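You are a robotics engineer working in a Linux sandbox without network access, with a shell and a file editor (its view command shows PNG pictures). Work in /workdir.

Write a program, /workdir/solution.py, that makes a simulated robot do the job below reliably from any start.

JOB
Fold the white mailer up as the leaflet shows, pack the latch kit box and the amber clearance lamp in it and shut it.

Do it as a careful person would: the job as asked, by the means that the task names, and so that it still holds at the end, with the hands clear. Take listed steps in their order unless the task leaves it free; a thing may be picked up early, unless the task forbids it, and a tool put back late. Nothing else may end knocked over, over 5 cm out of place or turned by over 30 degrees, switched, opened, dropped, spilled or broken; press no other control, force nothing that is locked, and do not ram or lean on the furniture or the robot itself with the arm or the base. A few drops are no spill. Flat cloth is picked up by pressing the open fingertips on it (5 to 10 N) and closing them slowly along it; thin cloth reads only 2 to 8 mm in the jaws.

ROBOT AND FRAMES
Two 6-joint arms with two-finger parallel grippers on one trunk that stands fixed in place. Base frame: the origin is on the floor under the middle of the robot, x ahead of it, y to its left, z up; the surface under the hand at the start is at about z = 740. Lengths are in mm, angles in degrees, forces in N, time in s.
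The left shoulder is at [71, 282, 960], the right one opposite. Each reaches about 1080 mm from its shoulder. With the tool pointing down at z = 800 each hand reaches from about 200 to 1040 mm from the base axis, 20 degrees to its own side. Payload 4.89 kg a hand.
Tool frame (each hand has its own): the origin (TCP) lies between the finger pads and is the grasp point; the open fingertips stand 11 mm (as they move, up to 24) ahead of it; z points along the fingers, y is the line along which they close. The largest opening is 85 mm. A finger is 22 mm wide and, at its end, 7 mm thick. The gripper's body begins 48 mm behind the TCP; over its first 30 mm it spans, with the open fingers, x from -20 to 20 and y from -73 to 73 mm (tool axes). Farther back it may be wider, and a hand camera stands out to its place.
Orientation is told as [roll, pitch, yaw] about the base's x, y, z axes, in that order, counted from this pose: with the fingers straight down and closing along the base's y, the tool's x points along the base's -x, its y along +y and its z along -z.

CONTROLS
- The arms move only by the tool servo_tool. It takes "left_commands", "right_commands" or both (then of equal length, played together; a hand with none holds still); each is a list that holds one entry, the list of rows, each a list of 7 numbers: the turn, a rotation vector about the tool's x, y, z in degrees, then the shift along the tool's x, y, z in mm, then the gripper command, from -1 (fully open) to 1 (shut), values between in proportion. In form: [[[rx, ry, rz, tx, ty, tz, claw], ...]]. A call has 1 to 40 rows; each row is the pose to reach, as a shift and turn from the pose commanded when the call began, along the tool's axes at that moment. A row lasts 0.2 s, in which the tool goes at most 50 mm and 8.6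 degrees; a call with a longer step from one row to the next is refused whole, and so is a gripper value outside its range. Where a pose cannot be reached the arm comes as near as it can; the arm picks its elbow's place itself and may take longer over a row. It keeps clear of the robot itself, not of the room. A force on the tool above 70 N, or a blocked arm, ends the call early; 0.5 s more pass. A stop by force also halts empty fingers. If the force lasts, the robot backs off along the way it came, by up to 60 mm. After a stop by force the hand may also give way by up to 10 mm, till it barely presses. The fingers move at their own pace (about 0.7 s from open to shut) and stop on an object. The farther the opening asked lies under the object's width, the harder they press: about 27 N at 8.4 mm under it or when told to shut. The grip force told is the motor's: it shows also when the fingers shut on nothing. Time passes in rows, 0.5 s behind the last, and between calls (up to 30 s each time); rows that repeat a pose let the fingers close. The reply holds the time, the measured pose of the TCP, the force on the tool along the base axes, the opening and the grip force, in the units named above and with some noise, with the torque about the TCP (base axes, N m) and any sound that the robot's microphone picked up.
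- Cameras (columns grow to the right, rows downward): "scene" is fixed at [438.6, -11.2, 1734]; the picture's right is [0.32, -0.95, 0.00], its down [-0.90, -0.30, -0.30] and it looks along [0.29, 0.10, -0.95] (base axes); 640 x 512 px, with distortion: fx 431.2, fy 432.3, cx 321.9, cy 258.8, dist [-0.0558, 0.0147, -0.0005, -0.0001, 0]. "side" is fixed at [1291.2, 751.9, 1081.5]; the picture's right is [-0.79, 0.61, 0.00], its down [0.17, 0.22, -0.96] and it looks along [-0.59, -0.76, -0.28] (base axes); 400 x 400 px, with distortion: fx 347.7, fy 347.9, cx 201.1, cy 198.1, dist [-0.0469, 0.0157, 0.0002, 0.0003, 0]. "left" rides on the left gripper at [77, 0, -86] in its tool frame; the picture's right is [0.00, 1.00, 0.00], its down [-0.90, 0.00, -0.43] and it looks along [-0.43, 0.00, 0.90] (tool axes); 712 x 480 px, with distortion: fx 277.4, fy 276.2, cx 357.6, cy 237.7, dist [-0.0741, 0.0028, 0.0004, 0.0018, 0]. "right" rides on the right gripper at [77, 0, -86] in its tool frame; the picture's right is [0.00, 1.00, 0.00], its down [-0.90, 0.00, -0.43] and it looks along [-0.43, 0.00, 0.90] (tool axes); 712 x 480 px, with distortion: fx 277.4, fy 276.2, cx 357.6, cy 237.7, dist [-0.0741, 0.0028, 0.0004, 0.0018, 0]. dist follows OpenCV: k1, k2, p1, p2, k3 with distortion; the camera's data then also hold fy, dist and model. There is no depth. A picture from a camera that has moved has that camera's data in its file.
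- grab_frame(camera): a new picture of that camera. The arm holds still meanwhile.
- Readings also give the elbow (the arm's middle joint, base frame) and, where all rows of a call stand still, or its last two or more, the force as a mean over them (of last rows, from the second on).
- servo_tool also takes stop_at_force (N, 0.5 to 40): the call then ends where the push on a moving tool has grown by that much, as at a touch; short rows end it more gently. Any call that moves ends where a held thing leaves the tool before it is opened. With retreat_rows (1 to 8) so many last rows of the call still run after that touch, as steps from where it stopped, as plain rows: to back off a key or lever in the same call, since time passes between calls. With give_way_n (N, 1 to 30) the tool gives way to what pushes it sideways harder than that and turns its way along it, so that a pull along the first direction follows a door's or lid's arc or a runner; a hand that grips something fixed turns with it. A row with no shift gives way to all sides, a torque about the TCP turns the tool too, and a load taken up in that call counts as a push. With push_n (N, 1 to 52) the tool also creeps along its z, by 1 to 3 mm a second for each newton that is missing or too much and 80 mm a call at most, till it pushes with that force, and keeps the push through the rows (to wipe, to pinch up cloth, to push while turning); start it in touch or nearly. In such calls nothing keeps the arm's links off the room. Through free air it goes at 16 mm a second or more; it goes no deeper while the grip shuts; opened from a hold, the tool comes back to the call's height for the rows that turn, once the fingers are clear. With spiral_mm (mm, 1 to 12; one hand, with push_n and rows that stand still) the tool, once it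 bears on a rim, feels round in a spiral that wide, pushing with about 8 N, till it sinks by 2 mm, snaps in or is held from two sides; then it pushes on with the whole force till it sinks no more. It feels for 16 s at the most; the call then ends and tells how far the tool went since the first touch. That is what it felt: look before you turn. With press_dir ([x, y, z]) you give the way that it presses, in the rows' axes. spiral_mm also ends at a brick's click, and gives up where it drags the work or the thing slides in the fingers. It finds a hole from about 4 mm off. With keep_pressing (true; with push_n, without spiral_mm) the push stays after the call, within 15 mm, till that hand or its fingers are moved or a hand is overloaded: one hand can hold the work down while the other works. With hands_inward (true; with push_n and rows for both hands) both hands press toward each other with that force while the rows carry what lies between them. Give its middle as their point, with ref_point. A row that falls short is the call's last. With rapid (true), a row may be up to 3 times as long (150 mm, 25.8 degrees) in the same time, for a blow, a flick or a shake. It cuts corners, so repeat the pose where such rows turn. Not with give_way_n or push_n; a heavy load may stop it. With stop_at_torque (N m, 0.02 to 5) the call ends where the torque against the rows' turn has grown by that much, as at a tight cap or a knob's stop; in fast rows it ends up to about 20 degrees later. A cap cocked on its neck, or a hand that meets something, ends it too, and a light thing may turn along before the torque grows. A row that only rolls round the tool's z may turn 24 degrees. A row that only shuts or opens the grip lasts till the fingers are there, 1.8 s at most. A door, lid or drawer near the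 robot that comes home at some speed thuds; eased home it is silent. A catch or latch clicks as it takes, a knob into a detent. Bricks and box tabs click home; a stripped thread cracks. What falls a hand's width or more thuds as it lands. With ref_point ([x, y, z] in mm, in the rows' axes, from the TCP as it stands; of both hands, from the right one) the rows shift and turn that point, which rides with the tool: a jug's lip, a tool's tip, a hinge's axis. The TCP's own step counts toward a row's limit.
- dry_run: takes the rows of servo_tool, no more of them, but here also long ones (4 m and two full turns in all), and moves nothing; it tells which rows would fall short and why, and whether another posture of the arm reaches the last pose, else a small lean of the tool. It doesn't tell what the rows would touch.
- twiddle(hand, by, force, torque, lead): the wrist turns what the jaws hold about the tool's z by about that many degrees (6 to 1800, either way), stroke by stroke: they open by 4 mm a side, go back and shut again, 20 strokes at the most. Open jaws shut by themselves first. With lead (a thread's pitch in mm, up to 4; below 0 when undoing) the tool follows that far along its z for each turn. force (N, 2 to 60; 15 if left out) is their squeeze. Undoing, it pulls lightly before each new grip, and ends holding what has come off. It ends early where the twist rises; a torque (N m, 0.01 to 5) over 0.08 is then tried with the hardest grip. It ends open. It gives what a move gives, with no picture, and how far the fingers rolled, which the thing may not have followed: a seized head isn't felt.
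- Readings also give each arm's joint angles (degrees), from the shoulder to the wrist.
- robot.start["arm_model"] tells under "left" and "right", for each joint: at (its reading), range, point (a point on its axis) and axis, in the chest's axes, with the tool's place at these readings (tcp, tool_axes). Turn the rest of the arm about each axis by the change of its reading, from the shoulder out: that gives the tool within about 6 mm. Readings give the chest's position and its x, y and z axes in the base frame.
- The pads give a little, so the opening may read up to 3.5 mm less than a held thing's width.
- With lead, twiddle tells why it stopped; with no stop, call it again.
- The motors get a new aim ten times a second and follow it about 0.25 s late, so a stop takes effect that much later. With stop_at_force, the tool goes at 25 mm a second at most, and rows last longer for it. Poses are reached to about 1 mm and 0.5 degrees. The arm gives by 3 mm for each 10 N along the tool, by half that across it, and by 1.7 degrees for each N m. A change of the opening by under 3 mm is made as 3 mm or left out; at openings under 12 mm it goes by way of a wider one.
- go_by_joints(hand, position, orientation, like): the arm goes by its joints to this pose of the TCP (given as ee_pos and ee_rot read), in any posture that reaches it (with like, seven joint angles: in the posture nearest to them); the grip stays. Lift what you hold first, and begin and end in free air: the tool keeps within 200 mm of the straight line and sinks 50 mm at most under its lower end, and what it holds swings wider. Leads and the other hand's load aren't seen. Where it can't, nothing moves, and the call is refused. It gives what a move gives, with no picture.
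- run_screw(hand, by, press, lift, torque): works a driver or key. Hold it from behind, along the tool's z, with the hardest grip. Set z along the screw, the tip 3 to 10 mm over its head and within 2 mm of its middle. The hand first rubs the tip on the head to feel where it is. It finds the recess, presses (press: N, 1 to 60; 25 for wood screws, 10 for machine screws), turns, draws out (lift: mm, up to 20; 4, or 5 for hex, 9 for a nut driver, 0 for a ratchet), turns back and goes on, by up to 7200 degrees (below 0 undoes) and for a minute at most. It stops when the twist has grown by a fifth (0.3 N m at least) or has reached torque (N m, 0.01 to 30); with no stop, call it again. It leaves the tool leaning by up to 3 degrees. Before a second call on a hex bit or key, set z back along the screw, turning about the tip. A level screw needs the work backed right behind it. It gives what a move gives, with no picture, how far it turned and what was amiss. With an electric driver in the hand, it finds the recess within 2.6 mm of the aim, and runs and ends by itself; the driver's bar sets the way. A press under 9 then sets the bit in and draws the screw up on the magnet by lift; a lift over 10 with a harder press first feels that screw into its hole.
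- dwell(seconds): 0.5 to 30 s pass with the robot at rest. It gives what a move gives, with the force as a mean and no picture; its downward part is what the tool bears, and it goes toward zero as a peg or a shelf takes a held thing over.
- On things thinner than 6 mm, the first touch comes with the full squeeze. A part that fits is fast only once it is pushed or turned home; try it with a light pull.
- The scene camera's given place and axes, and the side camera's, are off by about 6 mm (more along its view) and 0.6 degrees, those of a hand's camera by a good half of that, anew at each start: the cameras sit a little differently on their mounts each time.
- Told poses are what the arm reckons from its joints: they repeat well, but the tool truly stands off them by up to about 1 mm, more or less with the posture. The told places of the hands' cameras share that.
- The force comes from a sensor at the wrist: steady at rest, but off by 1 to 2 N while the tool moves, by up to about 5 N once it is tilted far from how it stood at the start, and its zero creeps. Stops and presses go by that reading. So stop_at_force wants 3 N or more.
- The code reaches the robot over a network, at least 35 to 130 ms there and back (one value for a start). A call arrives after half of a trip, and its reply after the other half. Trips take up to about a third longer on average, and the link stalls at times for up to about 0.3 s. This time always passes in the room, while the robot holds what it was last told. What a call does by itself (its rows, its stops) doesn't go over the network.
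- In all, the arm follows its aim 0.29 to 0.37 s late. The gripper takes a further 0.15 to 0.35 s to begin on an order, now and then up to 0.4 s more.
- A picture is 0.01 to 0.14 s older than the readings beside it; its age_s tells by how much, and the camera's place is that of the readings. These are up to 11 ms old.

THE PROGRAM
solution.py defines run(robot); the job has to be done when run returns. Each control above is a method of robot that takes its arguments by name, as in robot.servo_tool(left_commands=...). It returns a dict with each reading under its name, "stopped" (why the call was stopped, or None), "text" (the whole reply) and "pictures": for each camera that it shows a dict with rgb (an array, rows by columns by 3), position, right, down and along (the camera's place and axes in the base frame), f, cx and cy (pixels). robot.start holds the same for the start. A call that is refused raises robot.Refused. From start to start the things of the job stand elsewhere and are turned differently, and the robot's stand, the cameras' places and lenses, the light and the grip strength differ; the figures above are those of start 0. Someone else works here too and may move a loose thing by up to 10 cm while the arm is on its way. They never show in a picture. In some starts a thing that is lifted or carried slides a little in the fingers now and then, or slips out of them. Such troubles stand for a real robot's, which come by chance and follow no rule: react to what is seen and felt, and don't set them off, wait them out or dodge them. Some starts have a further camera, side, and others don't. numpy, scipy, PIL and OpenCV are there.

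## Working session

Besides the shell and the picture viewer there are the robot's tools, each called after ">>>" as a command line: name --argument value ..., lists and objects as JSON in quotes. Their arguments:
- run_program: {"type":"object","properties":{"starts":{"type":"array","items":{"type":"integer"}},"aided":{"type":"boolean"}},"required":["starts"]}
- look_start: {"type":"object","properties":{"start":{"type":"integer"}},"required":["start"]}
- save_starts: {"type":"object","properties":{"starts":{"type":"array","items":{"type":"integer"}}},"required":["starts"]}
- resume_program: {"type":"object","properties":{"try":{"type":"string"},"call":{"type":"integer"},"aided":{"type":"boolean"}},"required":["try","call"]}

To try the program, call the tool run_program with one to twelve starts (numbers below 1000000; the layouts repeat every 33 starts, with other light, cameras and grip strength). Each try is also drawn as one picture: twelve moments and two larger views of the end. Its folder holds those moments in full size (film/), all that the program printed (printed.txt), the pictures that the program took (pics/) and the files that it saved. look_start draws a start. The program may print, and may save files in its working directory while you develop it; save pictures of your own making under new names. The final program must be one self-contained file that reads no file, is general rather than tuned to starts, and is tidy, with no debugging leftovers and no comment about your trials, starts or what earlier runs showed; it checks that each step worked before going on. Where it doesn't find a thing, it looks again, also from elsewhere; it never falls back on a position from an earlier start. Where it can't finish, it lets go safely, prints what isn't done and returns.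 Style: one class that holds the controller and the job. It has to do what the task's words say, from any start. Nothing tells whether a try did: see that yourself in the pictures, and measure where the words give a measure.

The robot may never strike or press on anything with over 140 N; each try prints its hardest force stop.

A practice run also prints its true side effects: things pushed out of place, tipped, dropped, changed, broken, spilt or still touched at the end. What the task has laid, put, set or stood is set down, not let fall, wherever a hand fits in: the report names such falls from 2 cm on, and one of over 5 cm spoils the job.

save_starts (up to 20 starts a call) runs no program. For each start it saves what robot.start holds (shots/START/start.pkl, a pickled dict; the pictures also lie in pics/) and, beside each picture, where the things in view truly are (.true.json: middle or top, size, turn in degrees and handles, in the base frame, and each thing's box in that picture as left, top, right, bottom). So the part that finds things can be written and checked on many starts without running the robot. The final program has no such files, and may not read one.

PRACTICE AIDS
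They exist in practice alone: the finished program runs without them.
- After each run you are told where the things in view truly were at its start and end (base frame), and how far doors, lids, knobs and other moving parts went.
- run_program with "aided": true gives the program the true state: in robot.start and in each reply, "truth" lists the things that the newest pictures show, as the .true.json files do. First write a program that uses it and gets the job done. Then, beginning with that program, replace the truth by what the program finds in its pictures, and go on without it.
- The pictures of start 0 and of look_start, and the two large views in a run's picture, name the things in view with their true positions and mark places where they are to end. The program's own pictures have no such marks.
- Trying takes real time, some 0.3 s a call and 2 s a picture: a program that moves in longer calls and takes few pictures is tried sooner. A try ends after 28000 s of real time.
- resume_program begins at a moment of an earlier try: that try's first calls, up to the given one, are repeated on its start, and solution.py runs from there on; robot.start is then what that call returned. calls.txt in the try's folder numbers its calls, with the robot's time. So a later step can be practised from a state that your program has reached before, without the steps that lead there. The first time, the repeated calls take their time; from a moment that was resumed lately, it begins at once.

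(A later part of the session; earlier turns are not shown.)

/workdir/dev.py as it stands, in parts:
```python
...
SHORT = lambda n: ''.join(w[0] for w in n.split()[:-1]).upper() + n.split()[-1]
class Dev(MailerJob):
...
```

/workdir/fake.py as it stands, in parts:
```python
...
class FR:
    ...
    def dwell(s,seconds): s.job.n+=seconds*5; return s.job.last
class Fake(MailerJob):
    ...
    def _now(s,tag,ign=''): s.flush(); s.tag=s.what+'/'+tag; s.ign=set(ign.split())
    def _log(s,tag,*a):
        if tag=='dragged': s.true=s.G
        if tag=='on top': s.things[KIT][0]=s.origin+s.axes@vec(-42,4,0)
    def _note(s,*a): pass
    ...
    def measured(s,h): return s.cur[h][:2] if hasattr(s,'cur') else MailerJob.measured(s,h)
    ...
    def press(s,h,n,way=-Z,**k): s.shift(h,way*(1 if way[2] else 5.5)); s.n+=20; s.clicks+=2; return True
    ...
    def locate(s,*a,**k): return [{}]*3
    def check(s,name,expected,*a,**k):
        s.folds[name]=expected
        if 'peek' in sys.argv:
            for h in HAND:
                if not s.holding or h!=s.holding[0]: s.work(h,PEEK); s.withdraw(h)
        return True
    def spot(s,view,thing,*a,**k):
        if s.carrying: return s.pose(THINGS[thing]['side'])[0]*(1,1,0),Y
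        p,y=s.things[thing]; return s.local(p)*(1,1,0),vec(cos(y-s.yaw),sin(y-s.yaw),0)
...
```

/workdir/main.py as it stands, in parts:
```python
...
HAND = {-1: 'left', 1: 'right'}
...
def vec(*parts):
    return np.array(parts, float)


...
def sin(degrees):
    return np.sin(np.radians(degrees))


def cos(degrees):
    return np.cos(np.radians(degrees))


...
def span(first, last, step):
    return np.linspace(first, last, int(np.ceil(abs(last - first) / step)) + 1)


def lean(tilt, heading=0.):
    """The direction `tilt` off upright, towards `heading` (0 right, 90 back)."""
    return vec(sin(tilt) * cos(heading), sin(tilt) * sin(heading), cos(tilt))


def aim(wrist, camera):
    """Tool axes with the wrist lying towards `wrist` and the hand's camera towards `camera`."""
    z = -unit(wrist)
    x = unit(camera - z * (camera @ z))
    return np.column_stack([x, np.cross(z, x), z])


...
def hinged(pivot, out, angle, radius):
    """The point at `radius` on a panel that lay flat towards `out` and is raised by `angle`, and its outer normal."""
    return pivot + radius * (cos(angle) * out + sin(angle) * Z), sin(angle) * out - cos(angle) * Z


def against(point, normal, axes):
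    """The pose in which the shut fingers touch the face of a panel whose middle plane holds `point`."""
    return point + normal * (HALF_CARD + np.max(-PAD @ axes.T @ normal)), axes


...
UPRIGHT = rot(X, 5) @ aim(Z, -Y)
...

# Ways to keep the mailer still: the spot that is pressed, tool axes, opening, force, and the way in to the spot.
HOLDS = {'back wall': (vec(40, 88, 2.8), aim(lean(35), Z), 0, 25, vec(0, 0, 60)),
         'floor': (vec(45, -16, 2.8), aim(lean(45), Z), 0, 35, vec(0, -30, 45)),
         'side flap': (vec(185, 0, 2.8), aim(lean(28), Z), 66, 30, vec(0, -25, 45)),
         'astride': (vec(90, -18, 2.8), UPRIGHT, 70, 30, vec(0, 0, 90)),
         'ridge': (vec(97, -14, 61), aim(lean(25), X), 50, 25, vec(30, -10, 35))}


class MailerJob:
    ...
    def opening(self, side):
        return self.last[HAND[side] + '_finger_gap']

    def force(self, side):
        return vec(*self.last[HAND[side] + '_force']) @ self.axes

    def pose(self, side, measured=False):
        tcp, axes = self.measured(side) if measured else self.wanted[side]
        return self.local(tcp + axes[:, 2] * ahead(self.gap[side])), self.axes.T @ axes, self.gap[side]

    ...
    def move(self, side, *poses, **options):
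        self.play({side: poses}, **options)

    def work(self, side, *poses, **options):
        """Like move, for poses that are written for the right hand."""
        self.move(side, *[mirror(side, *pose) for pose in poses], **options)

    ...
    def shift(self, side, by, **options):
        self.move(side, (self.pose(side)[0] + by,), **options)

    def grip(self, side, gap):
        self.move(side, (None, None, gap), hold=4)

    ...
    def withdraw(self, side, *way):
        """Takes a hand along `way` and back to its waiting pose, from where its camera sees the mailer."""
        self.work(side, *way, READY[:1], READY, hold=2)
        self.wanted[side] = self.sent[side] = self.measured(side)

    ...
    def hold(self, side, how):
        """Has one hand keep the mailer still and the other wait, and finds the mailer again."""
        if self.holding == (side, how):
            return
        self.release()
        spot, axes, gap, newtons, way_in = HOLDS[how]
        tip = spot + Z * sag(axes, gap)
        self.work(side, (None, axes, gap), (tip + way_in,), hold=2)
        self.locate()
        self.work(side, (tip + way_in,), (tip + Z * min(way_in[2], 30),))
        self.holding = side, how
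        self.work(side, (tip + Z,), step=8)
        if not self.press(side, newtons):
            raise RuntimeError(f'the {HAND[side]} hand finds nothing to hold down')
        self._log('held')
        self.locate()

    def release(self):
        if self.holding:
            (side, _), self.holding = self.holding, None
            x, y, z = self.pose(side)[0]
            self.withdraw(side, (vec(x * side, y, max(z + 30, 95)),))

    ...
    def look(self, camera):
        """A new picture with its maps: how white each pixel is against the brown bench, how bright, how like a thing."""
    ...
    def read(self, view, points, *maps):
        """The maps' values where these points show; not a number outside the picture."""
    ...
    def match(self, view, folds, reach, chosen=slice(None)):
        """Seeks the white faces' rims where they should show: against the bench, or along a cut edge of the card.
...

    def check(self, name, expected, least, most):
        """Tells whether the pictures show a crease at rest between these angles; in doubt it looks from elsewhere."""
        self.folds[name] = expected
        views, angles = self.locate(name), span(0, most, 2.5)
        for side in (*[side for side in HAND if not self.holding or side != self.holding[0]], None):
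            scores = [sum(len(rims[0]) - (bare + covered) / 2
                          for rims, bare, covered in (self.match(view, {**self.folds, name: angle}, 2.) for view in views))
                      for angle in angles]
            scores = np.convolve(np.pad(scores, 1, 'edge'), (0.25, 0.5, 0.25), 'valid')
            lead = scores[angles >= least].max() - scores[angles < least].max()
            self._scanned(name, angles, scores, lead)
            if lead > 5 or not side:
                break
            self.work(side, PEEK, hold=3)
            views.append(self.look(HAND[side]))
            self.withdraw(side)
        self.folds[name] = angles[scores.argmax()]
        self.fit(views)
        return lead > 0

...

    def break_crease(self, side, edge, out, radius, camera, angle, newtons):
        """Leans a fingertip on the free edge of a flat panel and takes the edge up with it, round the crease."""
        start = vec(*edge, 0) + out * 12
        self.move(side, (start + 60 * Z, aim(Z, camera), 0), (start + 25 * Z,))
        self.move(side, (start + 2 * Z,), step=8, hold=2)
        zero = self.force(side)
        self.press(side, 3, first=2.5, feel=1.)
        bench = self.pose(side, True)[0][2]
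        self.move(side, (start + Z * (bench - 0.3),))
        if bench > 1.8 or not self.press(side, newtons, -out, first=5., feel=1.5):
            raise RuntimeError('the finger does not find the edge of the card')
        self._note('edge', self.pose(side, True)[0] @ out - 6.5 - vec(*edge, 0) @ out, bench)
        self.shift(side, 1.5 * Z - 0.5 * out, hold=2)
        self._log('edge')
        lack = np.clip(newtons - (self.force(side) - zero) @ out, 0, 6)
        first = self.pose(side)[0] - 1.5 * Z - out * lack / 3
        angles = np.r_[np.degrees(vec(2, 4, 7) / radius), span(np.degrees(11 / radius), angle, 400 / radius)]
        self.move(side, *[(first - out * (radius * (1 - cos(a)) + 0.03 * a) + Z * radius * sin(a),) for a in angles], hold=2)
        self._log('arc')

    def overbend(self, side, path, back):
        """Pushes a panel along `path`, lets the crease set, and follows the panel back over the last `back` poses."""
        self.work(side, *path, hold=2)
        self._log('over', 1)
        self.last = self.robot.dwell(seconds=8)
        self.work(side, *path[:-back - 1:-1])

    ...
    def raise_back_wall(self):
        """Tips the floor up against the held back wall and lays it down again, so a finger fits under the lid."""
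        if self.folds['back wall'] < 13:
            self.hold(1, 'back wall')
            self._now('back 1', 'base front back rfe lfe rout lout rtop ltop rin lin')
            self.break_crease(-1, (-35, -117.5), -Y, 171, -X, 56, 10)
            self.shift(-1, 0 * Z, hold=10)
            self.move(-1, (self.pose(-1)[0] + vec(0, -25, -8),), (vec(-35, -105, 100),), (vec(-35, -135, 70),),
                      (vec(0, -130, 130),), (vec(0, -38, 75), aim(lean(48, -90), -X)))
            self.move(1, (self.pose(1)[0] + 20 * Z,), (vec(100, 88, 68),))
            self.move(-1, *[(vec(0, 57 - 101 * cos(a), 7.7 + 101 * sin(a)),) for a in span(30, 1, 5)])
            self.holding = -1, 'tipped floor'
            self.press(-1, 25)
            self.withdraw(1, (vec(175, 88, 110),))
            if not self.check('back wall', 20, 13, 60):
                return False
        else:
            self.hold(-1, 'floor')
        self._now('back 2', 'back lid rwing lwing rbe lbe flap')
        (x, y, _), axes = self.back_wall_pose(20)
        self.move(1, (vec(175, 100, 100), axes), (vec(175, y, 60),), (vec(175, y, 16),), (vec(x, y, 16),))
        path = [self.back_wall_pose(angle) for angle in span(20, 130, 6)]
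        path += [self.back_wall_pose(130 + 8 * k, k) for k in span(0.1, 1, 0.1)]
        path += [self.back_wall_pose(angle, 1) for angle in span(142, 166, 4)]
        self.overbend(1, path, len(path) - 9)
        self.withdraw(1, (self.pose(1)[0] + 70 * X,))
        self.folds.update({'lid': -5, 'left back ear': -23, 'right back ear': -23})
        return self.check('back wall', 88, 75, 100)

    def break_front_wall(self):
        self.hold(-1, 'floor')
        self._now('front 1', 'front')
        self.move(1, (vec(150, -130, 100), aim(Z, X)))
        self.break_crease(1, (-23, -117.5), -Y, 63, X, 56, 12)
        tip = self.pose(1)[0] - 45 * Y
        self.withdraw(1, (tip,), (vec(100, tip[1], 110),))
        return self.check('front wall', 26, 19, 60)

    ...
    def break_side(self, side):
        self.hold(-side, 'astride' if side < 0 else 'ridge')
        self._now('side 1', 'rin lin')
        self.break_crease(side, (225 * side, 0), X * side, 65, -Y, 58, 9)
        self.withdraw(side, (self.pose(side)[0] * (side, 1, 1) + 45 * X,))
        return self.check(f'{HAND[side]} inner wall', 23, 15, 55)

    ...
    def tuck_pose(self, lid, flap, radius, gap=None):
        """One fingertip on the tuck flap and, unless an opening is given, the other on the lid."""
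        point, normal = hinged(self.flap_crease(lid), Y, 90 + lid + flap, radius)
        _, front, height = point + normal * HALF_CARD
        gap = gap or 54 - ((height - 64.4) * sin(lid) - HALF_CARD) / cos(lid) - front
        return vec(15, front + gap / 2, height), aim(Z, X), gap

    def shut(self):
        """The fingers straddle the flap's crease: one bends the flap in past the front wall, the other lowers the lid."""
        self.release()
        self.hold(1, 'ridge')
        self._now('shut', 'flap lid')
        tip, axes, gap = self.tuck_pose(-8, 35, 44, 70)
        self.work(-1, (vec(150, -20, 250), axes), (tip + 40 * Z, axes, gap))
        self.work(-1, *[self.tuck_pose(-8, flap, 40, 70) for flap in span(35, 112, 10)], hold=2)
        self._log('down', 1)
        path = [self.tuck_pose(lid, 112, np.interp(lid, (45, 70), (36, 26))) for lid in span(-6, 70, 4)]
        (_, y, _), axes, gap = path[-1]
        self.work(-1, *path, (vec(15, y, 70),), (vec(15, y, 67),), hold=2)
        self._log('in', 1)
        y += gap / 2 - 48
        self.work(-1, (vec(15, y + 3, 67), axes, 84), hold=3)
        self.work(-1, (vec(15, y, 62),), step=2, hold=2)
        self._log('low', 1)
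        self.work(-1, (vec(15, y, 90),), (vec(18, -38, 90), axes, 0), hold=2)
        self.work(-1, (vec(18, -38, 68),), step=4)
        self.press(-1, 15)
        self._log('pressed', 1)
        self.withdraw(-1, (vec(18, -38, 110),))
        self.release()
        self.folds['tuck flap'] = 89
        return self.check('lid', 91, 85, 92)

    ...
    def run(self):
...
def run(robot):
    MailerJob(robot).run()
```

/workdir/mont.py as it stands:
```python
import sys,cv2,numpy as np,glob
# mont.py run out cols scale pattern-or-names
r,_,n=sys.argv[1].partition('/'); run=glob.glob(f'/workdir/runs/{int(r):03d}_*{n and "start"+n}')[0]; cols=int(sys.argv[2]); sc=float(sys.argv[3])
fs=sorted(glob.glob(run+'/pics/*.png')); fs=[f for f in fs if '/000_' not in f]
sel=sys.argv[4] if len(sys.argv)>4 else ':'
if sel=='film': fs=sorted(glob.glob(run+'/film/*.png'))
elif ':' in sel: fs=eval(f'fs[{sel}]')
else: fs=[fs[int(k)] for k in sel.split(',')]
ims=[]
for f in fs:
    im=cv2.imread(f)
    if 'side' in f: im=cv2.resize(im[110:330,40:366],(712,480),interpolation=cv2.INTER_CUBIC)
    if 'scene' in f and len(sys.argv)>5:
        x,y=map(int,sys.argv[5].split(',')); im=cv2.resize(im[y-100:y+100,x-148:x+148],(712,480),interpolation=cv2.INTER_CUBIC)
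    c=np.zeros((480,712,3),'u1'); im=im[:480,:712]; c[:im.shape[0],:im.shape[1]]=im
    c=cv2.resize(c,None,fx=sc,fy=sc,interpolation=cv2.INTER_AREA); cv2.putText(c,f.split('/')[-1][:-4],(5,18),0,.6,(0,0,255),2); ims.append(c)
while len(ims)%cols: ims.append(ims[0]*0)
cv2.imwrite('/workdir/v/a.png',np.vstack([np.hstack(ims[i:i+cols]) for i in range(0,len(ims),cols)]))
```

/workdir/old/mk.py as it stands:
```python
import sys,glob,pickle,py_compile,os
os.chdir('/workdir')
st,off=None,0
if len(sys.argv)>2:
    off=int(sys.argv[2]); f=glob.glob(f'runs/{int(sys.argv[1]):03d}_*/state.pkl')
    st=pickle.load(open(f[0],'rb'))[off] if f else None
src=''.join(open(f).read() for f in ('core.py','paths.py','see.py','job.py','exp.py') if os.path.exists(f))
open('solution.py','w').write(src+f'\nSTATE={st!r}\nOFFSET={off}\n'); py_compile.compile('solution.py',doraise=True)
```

View /workdir/v/a.png

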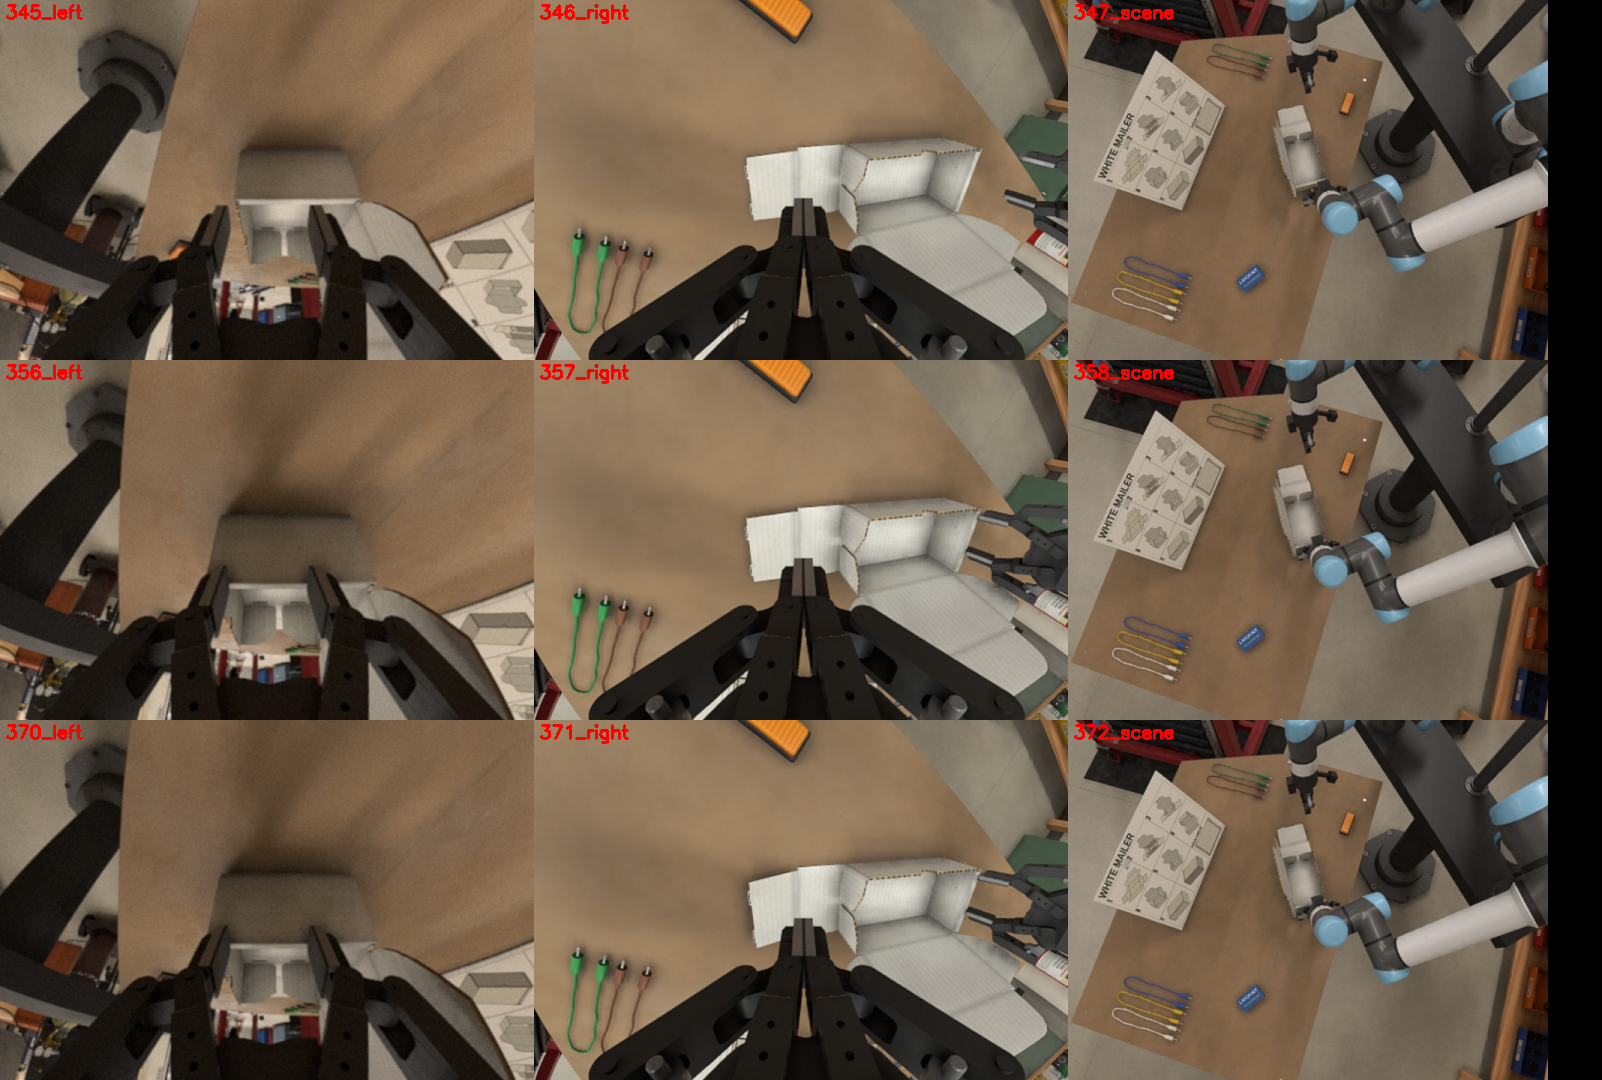

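```bash
cd /workdir && cp main.py main_048.py && python3 - <<'E'
s=open('main.py').read()
def rep(a,b):
    global s
    assert s.count(a)==1,(a,s.count(a))
    s=s.replace(a,b)
rep('''# Ways to keep the mailer still: the spot that is pressed, tool axes, opening, force, and the way in to the spot.
HOLDS = {'back wall': (vec(40, 88, 2.8), aim(lean(35), Z), 0, 25, vec(0, 0, 60)),
         'floor': (vec(45, -16, 2.8), aim(lean(45), Z), 0, 35, vec(0, -30, 45)),
         'side flap': (vec(185, 0, 2.8), aim(lean(28), Z), 66, 30, vec(0, -25, 45)),
         'astride': (vec(90, -18, 2.8), UPRIGHT, 70, 30, vec(0, 0, 90)),
         'ridge': (vec(97, -14, 61), aim(lean(25), X), 50, 25, vec(30, -10, 35))}
''','''# Ways to keep the mailer still: the spot that is pressed, tool axes, opening, force, its slant, and the way in.
HOLDS = {'back wall': (vec(40, 88, 2.8), aim(lean(35), Z), 0, 25, 0, vec(0, 0, 60)),
         'floor': (vec(45, -16, 2.8), aim(lean(45), Z), 0, 35, 0, vec(0, -30, 45)),
         'side flap': (vec(185, 0, 2.8), aim(lean(28), Z), 66, 30, 0, vec(0, -25, 45)),
         'astride': (vec(90, -18, 2.8), UPRIGHT, 70, 30, 0, vec(0, 0, 90)),
         'inside': (vec(15, -16, 2.8), UPRIGHT, 0, 30, 0, vec(0, 0, 100)),
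         'ridge': (vec(97, -14, 61), aim(lean(25), X), 50, 25, 18, vec(30, -10, 35))}
''')
rep("spot, axes, gap, newtons, way_in = HOLDS[how]","spot, axes, gap, newtons, slant, way_in = HOLDS[how]")
rep("        if not self.press(side, newtons):\n            raise RuntimeError(f'the {HAND[side]} hand finds","        if not self.press(side, newtons, -lean(side * slant)):\n            raise RuntimeError(f'the {HAND[side]} hand finds")
rep("""        self.hold(-side, 'astride' if side < 0 else 'ridge')
        self._now('side 1', 'rin lin')
        self.break_crease(side, (225 * side, 0), X * side, 65, -Y, 58, 9)
""","""        rest = self.folds[f'{HAND[side]} inner wall']
        self.hold(-side, 'astride' if side < 0 else 'inside')
        self._now('side 1', 'rin lin')
        self.break_crease(side, (225 * side, 0), X * side, 65, -Y, (rest, 58), 9)
""")
a=s.index("    def break_crease("); b=s.index("    def overbend(")
s=s[:a]+'''    def break_crease(self, side, edge, out, radius, camera, arc, newtons):
        """Leans a fingertip on a panel's free edge and takes the edge up with it, round the crease, through `arc`."""
        rest, angle = max(arc[0], 0), arc[1]
        raised = radius * sin(rest)
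        start = vec(*edge, 0) + out * (12 + min(raised, 6) - radius * (1 - cos(rest)))
        self.move(side, (start + 60 * Z, aim(Z, camera), 0), (start + 25 * Z,))
        self.move(side, (start + max(2, raised - 14) * Z,), step=8, hold=2)
        zero, bench = self.force(side), 0.
        if raised < 12:
            self.press(side, 3, first=2.5, feel=1.)
            bench = self.pose(side, True)[0][2]
            self.move(side, (start + Z * (bench - 0.3),))
        if bench > 1.8 or not self.press(side, newtons, -out, first=5., feel=1.5):
            raise RuntimeError('the finger does not find the edge of the card')
        self._note('edge', self.pose(side, True)[0] @ out - 6.5 - vec(*edge, 0) @ out, bench, rest)
        self.shift(side, 1.5 * Z - 0.5 * out, hold=2)
        self._log('edge')
        lack = np.clip(newtons - (self.force(side) - zero) @ out, 0, 6)
        pivot = self.pose(side)[0] - 1.5 * Z - out * lack / 3 - hinged(0, out, rest, radius)[0]
        angles = np.r_[np.degrees(vec(2, 4, 7) / radius), span(np.degrees(11 / radius), angle - rest, 400 / radius)]
        self.move(side, *[(hinged(pivot - 0.03 * a * out, out, rest + a, radius)[0],) for a in angles], hold=2)
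        self._log('arc')

'''+s[b:]
rep("""        if self.folds['back wall'] < 13:
            self.hold(1, 'back wall')""","""        rest = self.folds['back wall']
        if rest < 13:
            self.hold(1, 'back wall')""")
rep("-Y, 171, -X, 56, 10)","-Y, 171, -X, (rest, 56), 10)")
rep("-Y, 63, X, 56, 12)","-Y, 63, X, (self.folds['front wall'], 56), 12)")
rep("""        rest = self.folds[f'{HAND[side]} inner wall']
        self.hold(-side, 'astride' if side < 0 else 'inside')
        self._now('side 1', 'rin lin')
        self.break_crease(side, (225 * side, 0), X * side, 65, -Y, (rest, 58), 9)
        self.withdraw(side, (self.pose(side)[0] * (side, 1, 1) + 45 * X,))
        return self.check(f'{HAND[side]} inner wall', 23, 15, 55)
""","""        name = f'{HAND[side]} inner wall'
        self.hold(-side, 'astride' if side < 0 else 'inside')
        self._now('side 1', 'rin lin')
        self.break_crease(side, (225 * side, 0), X * side, 65, -Y, (self.folds[name], 58), 9)
        self.withdraw(side, (self.pose(side)[0] * (side, 1, 1) + 45 * X,))
        return self.check(name, 23, 15, 55)
""")
rep('''    def check(self, name, expected, least, most):
        """Tells whether the pictures show a crease at rest between these angles; in doubt it looks from elsewhere."""
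        self.folds[name] = expected
        views, angles = self.locate(name), span(0, most, 2.5)
        for side in (*[side for side in HAND if not self.holding or side != self.holding[0]], None):
            scores = [sum(len(rims[0]) - (bare + covered) / 2
                          for rims, bare, covered in (self.match(view, {**self.folds, name: angle}, 2.) for view in views))
                      for angle in angles]
''','''    def check(self, name, expected, least, most, otherwise=()):
        """Tells whether the pictures show a crease at rest between these angles; in doubt it looks from elsewhere.

        `otherwise` holds the angles that other creases take if this one falls short.
        """
        self.folds[name] = expected
        views, angles = self.locate(name), span(0, most, 2.5)
        shapes = [{**self.folds, **dict(otherwise if angle < least else ()), name: angle} for angle in angles]
        for side in (*[side for side in HAND if not self.holding or side != self.holding[0]], None):
            scores = [sum(len(rims[0]) - (bare + covered) / 2
                          for rims, bare, covered in (self.match(view, shape, 2.) for view in views))
                      for shape in shapes]
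''')
rep("        self.folds[name] = angles[scores.argmax()]\n","        self.folds = shapes[scores.argmax()]\n")
rep('''    def shut(self):
        """The fingers straddle the flap's crease: one bends the flap in past the front wall, the other lowers the lid."""
        self.release()
        self.hold(1, 'ridge')
        self._now('shut', 'flap lid')
        tip, axes, gap = self.tuck_pose(-8, 35, 44, 70)
        self.work(-1, (vec(150, -20, 250), axes), (tip + 40 * Z, axes, gap))
        self.work(-1, *[self.tuck_pose(-8, flap, 40, 70) for flap in span(35, 112, 10)], hold=2)
        self._log('down', 1)
        path = [self.tuck_pose(lid, 112, np.interp(lid, (45, 70), (36, 26))) for lid in span(-6, 70, 4)]
''','''    def reopen(self):
        """Lifts a half shut lid from under its flap and bends it back, so that it stands up again."""
        self._now('reopen', 'flap lid')
        axes, path = aim(lean(60, -90), X), []
        for lid in span(40, -55, 8):
            point, normal = hinged(vec(0, 54, 64.4), Y, 90 + lid, 85)
            path.append(against(point, -normal, axes))
        self.work(-1, (vec(60, -150, 110), axes, 0), (vec(0, -140, 55),), (vec(0, -72, 55),), (vec(0, -64, 100),), step=20)
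        self.overbend(-1, path, 7)
        self.withdraw(-1, (vec(0, -60, 170),))
        self.folds['lid'] = -5
        return self.check('tuck flap', 45, 25, 70)

    def shut(self):
        """The fingers straddle the flap's crease: one bends the flap in past the front wall, the other lowers the lid."""
        self.release()
        self.hold(1, 'ridge')
        if self.folds['lid'] > 15 and not self.reopen():
            return False
        self._now('shut', 'flap lid')
        upright = self.folds['lid'] - 2
        tip, axes, gap = self.tuck_pose(upright, 35, 44, 56)
        self.work(-1, (vec(150, -20, 250), axes), (tip + 40 * Z, axes, gap))
        self.work(-1, *[self.tuck_pose(upright, flap, 40, gap) for flap in span(35, 112, 10)], hold=2)
        self._log('down', 1)
        path = [self.tuck_pose(lid, 112, np.interp(lid, (45, 70), (36, 26))) for lid in span(upright + 2, 70, 4)]
        self.grip(-1, 46)
        self.work(-1, path[0], step=4, hold=4)
        self._log('narrow', 1)
''')
rep("return self.check('lid', 91, 85, 92)","return self.check('lid', 91, 85, 92, {'tuck flap': 43})")
open('main.py','w').write(s)
E
python3 fake.py 5 647 -16 -105 -p | cut -c1-200 | tail -12
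cat > x3.py <<'E'

_plan = Dev.plan
def plan(self):
    self.origin, self.yaw = vec(650.9, -15.2, 740.3), -107.0
    self.holding = None
    self.wanted = {side: self.measured(side) for side in HAND}; self.sent = dict(self.wanted); self.gap = {-1: 0., 1: 0.}
    self.folds['tuck flap'] = 89
    print(self.check('lid', 91, 85, 92, {'tuck flap': 43}), self.folds)
    return _plan(self)
Dev.plan = plan
E
python3 mk.py 48/5 "shut" to="shut" look tries=2 x=x3.py; sed -n 530,545p runs/048_start5/calls.txt
```

```text
fold the left front ear/ear: l.pad-lout:5@2.7
square the front wall/nudge: l.pad-lfe:2@2.0
square the back wall/nudge: l.link-lwing:0@1.15 l.pad-lid:0@1.16 l.pad-lbe:0@1.16 l.pad-lwing:0@1.16 l.body-lwing:0@1.16 l.link-lid:4@2.0
lock the left wall: l.pad-lin:0@3.4 l.link-lin:0@6.3 l.pad-ltop:0@6.5 l.pad-lout:0@6.5 l.link-table:1@6.5 l.pad-lfe:0@11.7 l.link-lfe:3@12.0
lock the right wall: l.pad-lout:2@5.0 l.pad-ltop:2@5.0 l.pad-lfe:5@5.0 l.pad-lin:5@5.0 r.pad-rin:0@8.4 r.link-rin:0@11.3 r.pad-rtop:0@11.5 r.pad-rout:0@11.5 r.link-table:1@11.5 r.pad-rfe:0@16.7 r.link
pack the latch kit box: l.link-lin:5@12.0 r.pad-rout:2@19.0 r.pad-rtop:2@19.0 r.pad-rfe:5@19.0 r.pad-rin:5@19.0
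pack the amber clearance lamp: r.link-rtop:4@11.0 r.link-rin:4@11.0
fold the right wing: l.pad-lout:2@4.0 l.pad-ltop:2@4.0 l.pad-lfe:5@4.0 l.pad-lin:5@4.0
fold the left wing: r.pad-rout:2@5.0 r.pad-rtop:2@5.0 r.pad-rfe:5@5.0 r.pad-rin:5@5.0
shut the lid: r.pad-rout:2@5.0 r.pad-rtop:2@5.0 r.pad-rfe:5@5.0 r.pad-rin:5@5.0
shut the lid/shut: GRIPPERS:17@5.18 l.pad-front:0@7.0
['5', '647', '-16', '-105'] seconds 773 
resume 048_start5 498 shut the lid
530 993.4 s servo_tool
531 994.7 s servo_tool
532 996.1 s servo_tool
533 1002.2 s servo_tool
534 1003.6 s servo_tool
535 1008.4 s servo_tool
536 1008.5 s grab_frame
537 1008.6 s grab_frame
538 1008.7 s grab_frame
539 1013.8 s servo_tool
540 1013.9 s grab_frame
541 1018.3 s servo_tool
542 1023.5 s servo_tool
543 1023.5 s grab_frame
544 1028.0 s servo_tool
545 1033.8 s servo_tool
```

>>> resume_program --try "048_start5" --call 535 --aided true

```text
start 5: the program ran to its end; ended at 1206 s after 115 calls; force stops 0; side effects: ml box right side is still touched; ml box right roll is still touched; picture: runs/051_start5/film.png
truly, at the start (base frame, mm): white mailer middle [750.0, 62.0, 741.0], turned -152.0 degrees; latch kit box middle [987.0, 317.0, 749.0], turned -139.0 degrees; white mailer inside top [752.0, 58.0, 743.0], turned -152.0 degrees; amber clearance lamp middle [558.0, -171.0, 749.0], turned -153.0 degrees; white mailer right lid wing middle [736.0, -137.0, 741.0], turned to 0.0 degrees (shut 90.0, open 0.0); white mailer right back ear middle [689.0, -66.0, 741.0], turned to 0.0 degrees (shut 90.0, open 0.0); white mailer right inner wall middle [578.0, -29.0, 741.0], turned to 0.0 degrees (shut 90.0, open 0.0); white mailer right wall top middle [608.0, -13.0, 741.0], turned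 to 0.0 degrees (shut 90.0, open 0.0); white mailer right outer wall middle [639.0, 3.0, 741.0], turned to -0.0 degrees (shut 90.0, open 0.0); white mailer lid middle [829.0, -88.0, 741.0], turned to -0.0 degrees (shut 90.0, open 0.0); white mailer back wall middle [790.0, -14.0, 741.0], turned to -0.0 degrees (shut 90.0, open 0.0); white mailer tuck flap middle [867.0, -159.0, 741.0], turned to -0.0 degrees (shut 90.0, open 0.0); brown bullet plug middle [656.0, -372.0, 746.0], turned 45.0 degrees; white mailer right front ear middle [610.0, 83.0, 741.0], turned to -0.0 degrees (shut 90.0, open 0.0); white mailer front wall middle [710.0, 137.0, 741.0], turned to 0.0 degrees (shut 90.0, open 0.0); white mailer left front ear middle [811.0, 190.0, 741.0], turned to -0.0 degrees (shut 90.0, open 0.0)
truly, at the end (base frame, mm): white mailer middle [657.0, -13.0, 741.0], turned -110.0 degrees; latch kit box middle [673.0, 25.0, 752.0], turned 160.0 degrees; white mailer inside top [661.0, -14.0, 743.0], turned -110.0 degrees; amber clearance lamp middle [652.0, -36.0, 752.0], turned 160.0 degrees; white mailer right wall top middle [627.0, -97.0, 804.0], turned to 92.8 degrees (shut 90.0, open 0.0); white mailer right outer wall middle [626.0, -100.0, 773.0], turned to 90.4 degrees (shut 90.0, open 0.0); white mailer right inner wall middle [628.0, -94.0, 773.0], turned to 86.5 degrees (shut 90.0, open 0.0); white mailer right back ear middle [656.0, -108.0, 772.0], turned to 90.0 degrees (shut 90.0, open 0.0); white mailer right lid wing middle [673.0, -104.0, 861.0], turned to 93.4 degrees (shut 90.0, open 0.0); white mailer front wall middle [606.0, 5.0, 773.0], turned to 90.6 degrees (shut 90.0, open 0.0); white mailer back wall middle [708.0, -31.0, 773.0], turned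 to 89.1 degrees (shut 90.0, open 0.0); white mailer lid middle [721.0, -36.0, 855.0], turned to -13.6 degrees (shut 90.0, open 0.0); white mailer left wall top middle [687.0, 72.0, 804.0], turned to 91.6 degrees (shut 90.0, open 0.0); white mailer left lid wing middle [727.0, 48.0, 861.0], turned to 93.8 degrees (shut 90.0, open 0.0); white mailer tuck flap middle [716.0, -34.0, 927.0], turned to 54.6 degrees (shut 90.0, open 0.0); white mailer left front ear middle [659.0, 82.0, 771.0], turned to 89.5 degrees (shut 90.0, open 0.0)
truly, parts that move: white mailer right lid wing turns from 90 (shut) to 0 (open) degrees: 0 at the start, 0 to 93.6 on the way, 93.4 at the end; white mailer right back ear turns from 90 (shut) to 0 (open) degrees: 0 at the start, 0 to 90.9 on the way, 90 at the end; white mailer right inner wall turns from 90 (shut) to 0 (open) degrees: 0 at the start, 0 to 86.5 on the way, 86.5 at the end; white mailer right wall top turns from 90 (shut) to 0 (open) degrees: 0 at the start, 0 to 93.1 on the way, 92.8 at the end; white mailer right outer wall turns from 90 (shut) to 0 (open) degrees: -0 at the start, -0 to 90.4 on the way, 90.4 at the end; white mailer lid turns from 90 (shut) to 0 (open) degrees: -0 at the start, -50.5 to 88.4 on the way, -13.6 at the end; white mailer back wall turns from 90 (shut) to 0 (open) degrees: -0 at the start, -0 to 91.2 on the way, 89.1 at the end; white mailer tuck flap turns from 90 (shut) to 0 (open) degrees: -0 at the start, -0 to 104.3 on the way, 54.6 at the end
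  FAILED shut ()
  FAILED shut ()
Not done: shut the lid
```

```bash
cd /workdir && cat runs/051_start5/dev.txt | cut -c1-250; python3 mont.py 51 4 0.55 film
```

```text
   scan lid: 59.7 lead -81 true 54.7 Bwall=90/87 lid=55/91 Tflap=43/89
   scan lid: 59.7 lead -126 true 54.7 Bwall=90/87 lid=55/91 Tflap=43/89
   scan lid: 59.7 lead -159 true 54.7 Bwall=90/87 lid=55/91 Tflap=43/89
False {'floor': 0.0, 'front wall': np.float64(90.86649778061694), 'back wall': np.float64(90.24164382925788), 'lid': np.float64(54.33720746041675), 'tuck flap': np.float64(43.15605796467385), 'left front ear': 89.5, 'left back ear': 89.5, 'left outer
== shut the lid #507 t=1028
   held r [ 93.7 -12.8  63.5] F[ 8.4 -3.2 23.9] g51.2 
   over l [ -0.1 120.7 116.8] F[-0.5 -1.1  2.4] g0.0 r [ 94.5 -10.8  63.6] F[ 6.2 -0.6 24. ] g50.6 lid=-50/54 Tflap=53/43
   scan tuck flap: 52.5 lead 47 true 52.7 Tflap=53/45
   down l [-15.8  68.7 166.4] F[-1.4 -0.3  7.6] g57.0 r [ 94.7 -11.1  63.9] F[ 4.3 -0.9 23.3] g50.6 lid=-0/-13 Tflap=100/52
   narrow l [-15.8  60.4 163.9] F[-0.5  1.1  2.1] g38.1 r [ 94.7 -11.1  63.9] F[ 4.2 -1.1 23.3] g50.6 lid=-8/-13 Tflap=86/52
   in l [-16.5  -9.3  70.3] F[ -4.8 -10.6   8.4] g77.4 r [ 94.8 -10.4  63.3] F[ 3.9  1.  21.7] g50.6 lid=85/-13 Tflap=66/52
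   low l [-16.  -15.1  66.1] F[-2.6  2.3  5.9] g83.5 r [ 94.8 -10.3  63.3] F[ 4.   1.2 22.3] g50.6 Bwall=91/88 lid=86/-13 Tflap=55/52
   !! stopped in row 4 (right hand): the held thing left the tool; the commanded pose is now the measured one
   !! stopped in row 1 (right hand): the held thing left the tool; the commanded pose is now the measured one
   pressed l [-16.9 -38.4  67.7] F[-2.3 -4.9 20.1] g0.0 r [94.7 -9.7 63. ] F[ 2.8  1.  22.2] g50.6 lid=88/-13 Tflap=22/52
   fit [655.  -13.3] -109.6 moved [-1.7  3.7 -1.8] n 232/1 sd 0.26 ERR [-0.7 -0.2] -0.1
   scan lid: 59.7 lead -122 true 54.6 Bwall=91/87 lid=55/91 Tflap=43/89
   scan lid: 59.7 lead -157 true 54.6 Bwall=91/87 lid=55/91 Tflap=43/89
   scan lid: 59.7 lead -185 true 54.6 Bwall=91/87 lid=55/91 Tflap=43/89
  FAILED shut ()
   held r [ 94.6 -13.5  63.4] F[ 9.  -4.4 23. ] g51.2 
   over l [  0.2 120.8 117.3] F[-2.  -0.4  2.3] g0.0 r [ 94.2 -13.2  63.7] F[ 7.2 -3.  22.5] g50.9 lid=-50/55 Tflap=55/42
   scan tuck flap: 15.0 lead -52 true 54.6 lid=-14/-6 Tflap=55/45
   scan tuck flap: 15.0 lead -56 true 54.6 lid=-14/-6 Tflap=55/45
  FAILED shut ()
Not done: shut the lid
== END #613 t=1206
```

```bash
cd /workdir && ls runs/051_start5/pics/*.png | sed 's/.*\///' | grep -n -E "side|left" | tr '\n' ' '; python3 - <<'E'
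import glob,subprocess
fs=sorted(f for f in glob.glob('/workdir/runs/051_start5/pics/*.png') if '/000_' not in f)
idx=[i for i,f in enumerate(fs) if 'side' in f][1:5]
sel=[j for i in idx for j in (i,i+1,i+2)]
subprocess.run(['python3','mont.py','51','3','0.72',','.join(map(str,sel))])
E
```

```text
1:595_left.png 4:599_left.png 6:605_left.png 9:616_left.png 13:622_side.png 14:623_left.png 16:628_left.png 20:634_side.png 21:635_left.png 24:640_side.png 25:641_left.png 28:645_side.png 29:646_left.png 32:651_side.png 33:652_left.png 36:666_side.png 37:667_left.png 39:671_left.png 42:675_left.png 44:681_left.png 47:692_left.png 51:698_side.png 52:699_left.png 54:704_left.png 57:708_left.png 
```

View /workdir/v/a.png

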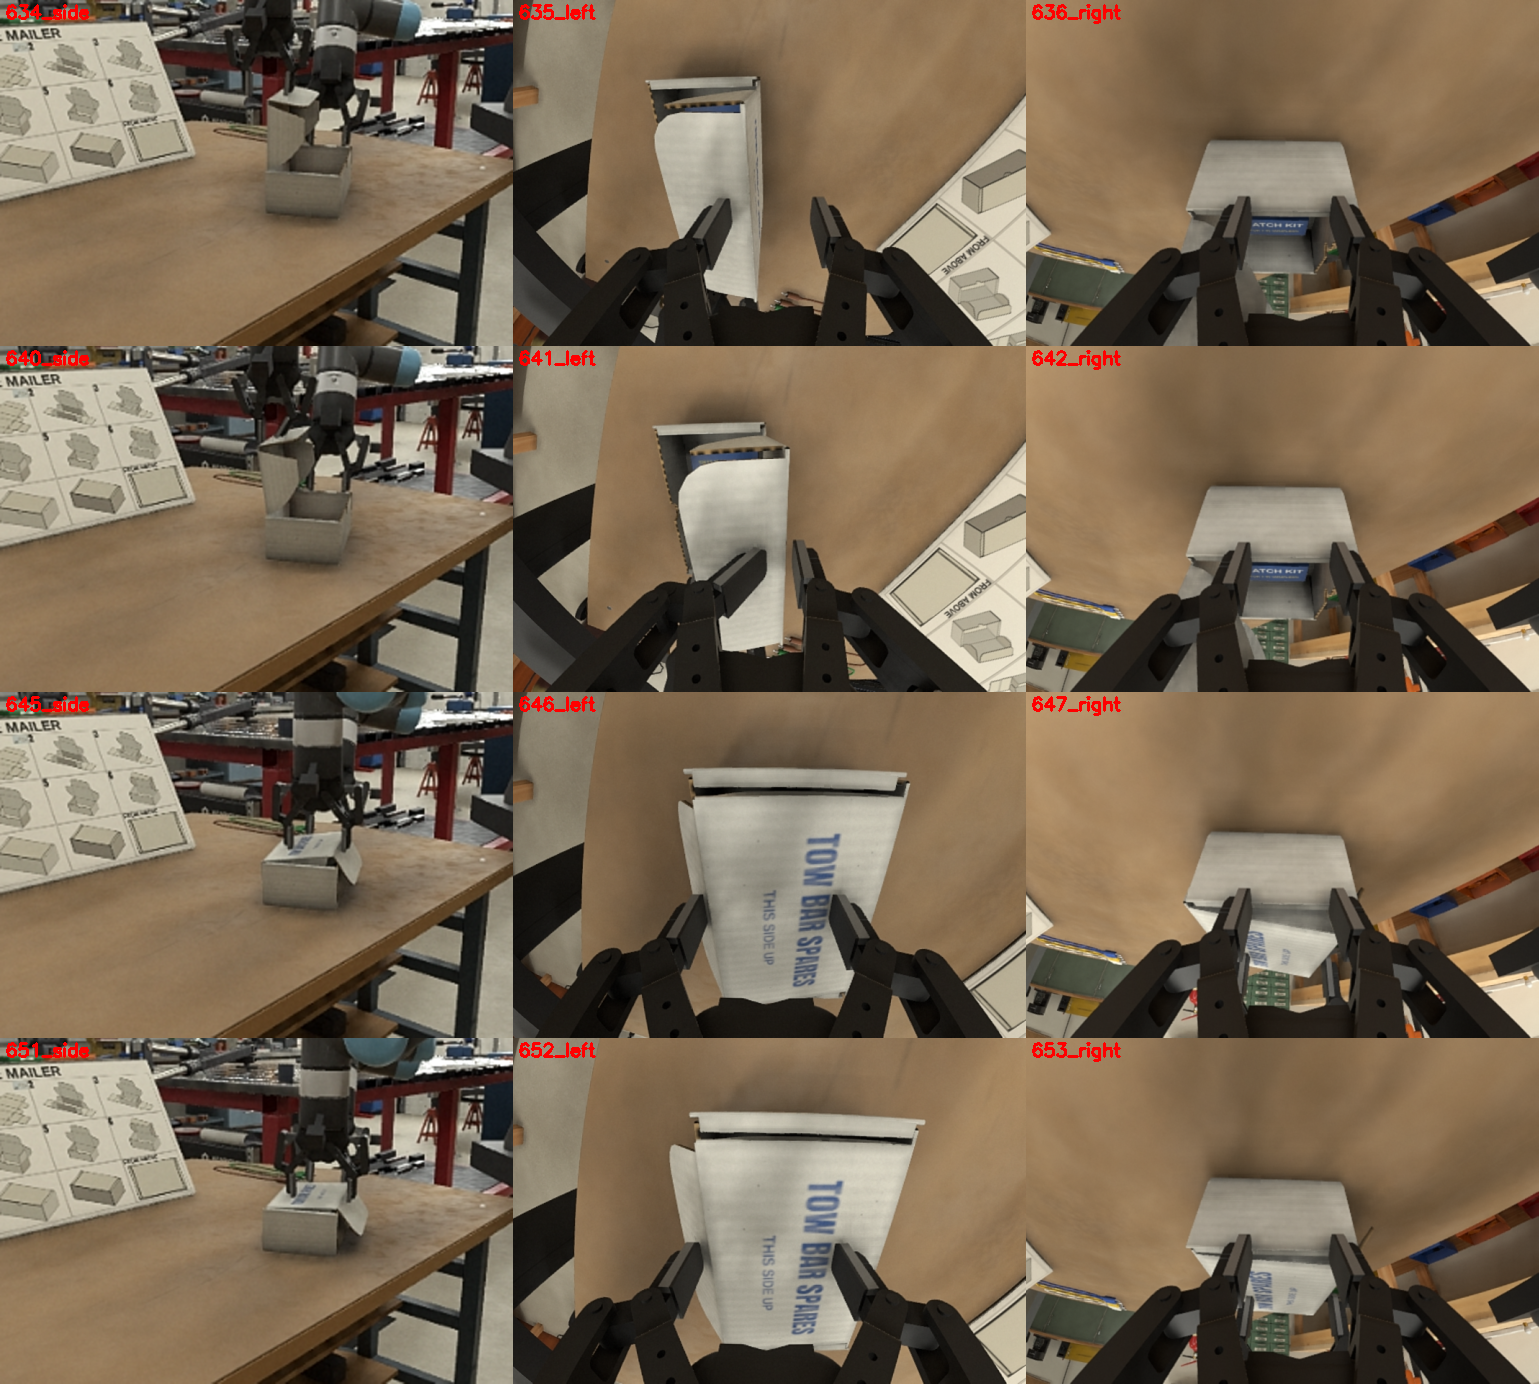

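```bash
cd /workdir && python3 - <<'E'
s=open('main.py').read()
a=s.index("        upright = self.folds['lid'] - 2"); b=s.index("        (_, y, _), axes, gap = path[-1]")
s=s[:a]+'''        tip, axes, gap = self.tuck_pose(-8, 35, 44, 60)
        self.work(-1, (vec(150, -20, 250), axes), (tip + 40 * Z, axes, gap))
        self.work(-1, *[self.tuck_pose(-8, flap, 40, gap) for flap in span(35, 112, 10)], hold=2)
        self._log('down', 1)
        path = [self.tuck_pose(lid, 115, 26) for lid in span(0, 70, 4)]
        self.grip(-1, path[0][2])
        self._log('narrow', 1)
'''+s[b:]
s=s.replace("self.work(-1, *path, (vec(15, y, 70),), (vec(15, y, 67),), hold=2)","self.work(-1, *path, (vec(15, y, 70),), (vec(15, y, 67),), step=4, hold=2)")
s=s.replace("for lid in span(40, -55, 8):","for lid in span(40, -42, 8):").replace("self.overbend(-1, path, 7)\n        self.withdraw(-1, (vec(0, -60, 170),))","self.overbend(-1, path, 6)\n        self.withdraw(-1, (vec(0, -60, 170),))")
open('main.py','w').write(s)
E
cat > x1.py <<'E'

def shut(self):
    self.release()
    self.hold(1, 'ridge')
    for start, rows in ((41.3, (43.6, 46.5, 46.5, 46.5)), (30, (31, 32, 33, 34, 35, 36, 36, 36)), (30, (32, 34, 36, 38, 40, 42, 42, 42)), (30, (34, 38, 42, 46, 46, 46))):
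        self.grip(-1, start); a = self.opening(-1)
        self.last = self.robot.servo_tool(left_commands=[[[0]*6 + [1 - g / 42.5] for g in rows]]); b = self.opening(-1)
        self.last = self.robot.dwell(seconds=1); print(start, rows, a, b, self.opening(-1)); self.gap[-1] = rows[-1]
    self.wanted[-1] = self.sent[-1] = self.measured(-1)
    tip, axes, gap = self.tuck_pose(-8, 35, 44, 60)
    self.work(-1, (vec(150, -20, 250), axes), (tip + 40 * Z, axes, gap))
    self.work(-1, *[self.tuck_pose(-8, flap, 40, gap) for flap in span(35, 112, 10)], hold=2)
    self.show('down')
    path = [self.tuck_pose(lid, 115, 26) for lid in span(0, 70, 4)]
    self.grip(-1, path[0][2]); self.show('narrow')
    for k in (slice(0,1), slice(1,5), slice(5,9), slice(9,12), slice(12,14), slice(14,16), slice(16,20)):
        self.work(-1, *path[k], step=4, hold=2)
        self.show(str(round(span(0,70,4)[k][-1]))+f' g{self.gap[-1]:.1f}')
    return True
def show(self, tag):
    self.T = {}
    for cam in ('side', 'left'):
        try: self.look(cam)
        except self.robot.Refused: pass
    print(tag, self.pose(-1)[0], self.pose(-1, True)[0], self.force(-1), round(self.opening(-1),1), {SHORT(n): t['now'] for n, t in self.T.items() if n in ('lid','tuck flap','back wall')})
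Dev.shut, Dev.show = shut, show
E
python3 mk.py 48/5 "shut" to="shut" look tries=1 x=x1.py
```

```text
resume 048_start5 498 shut the lid
```

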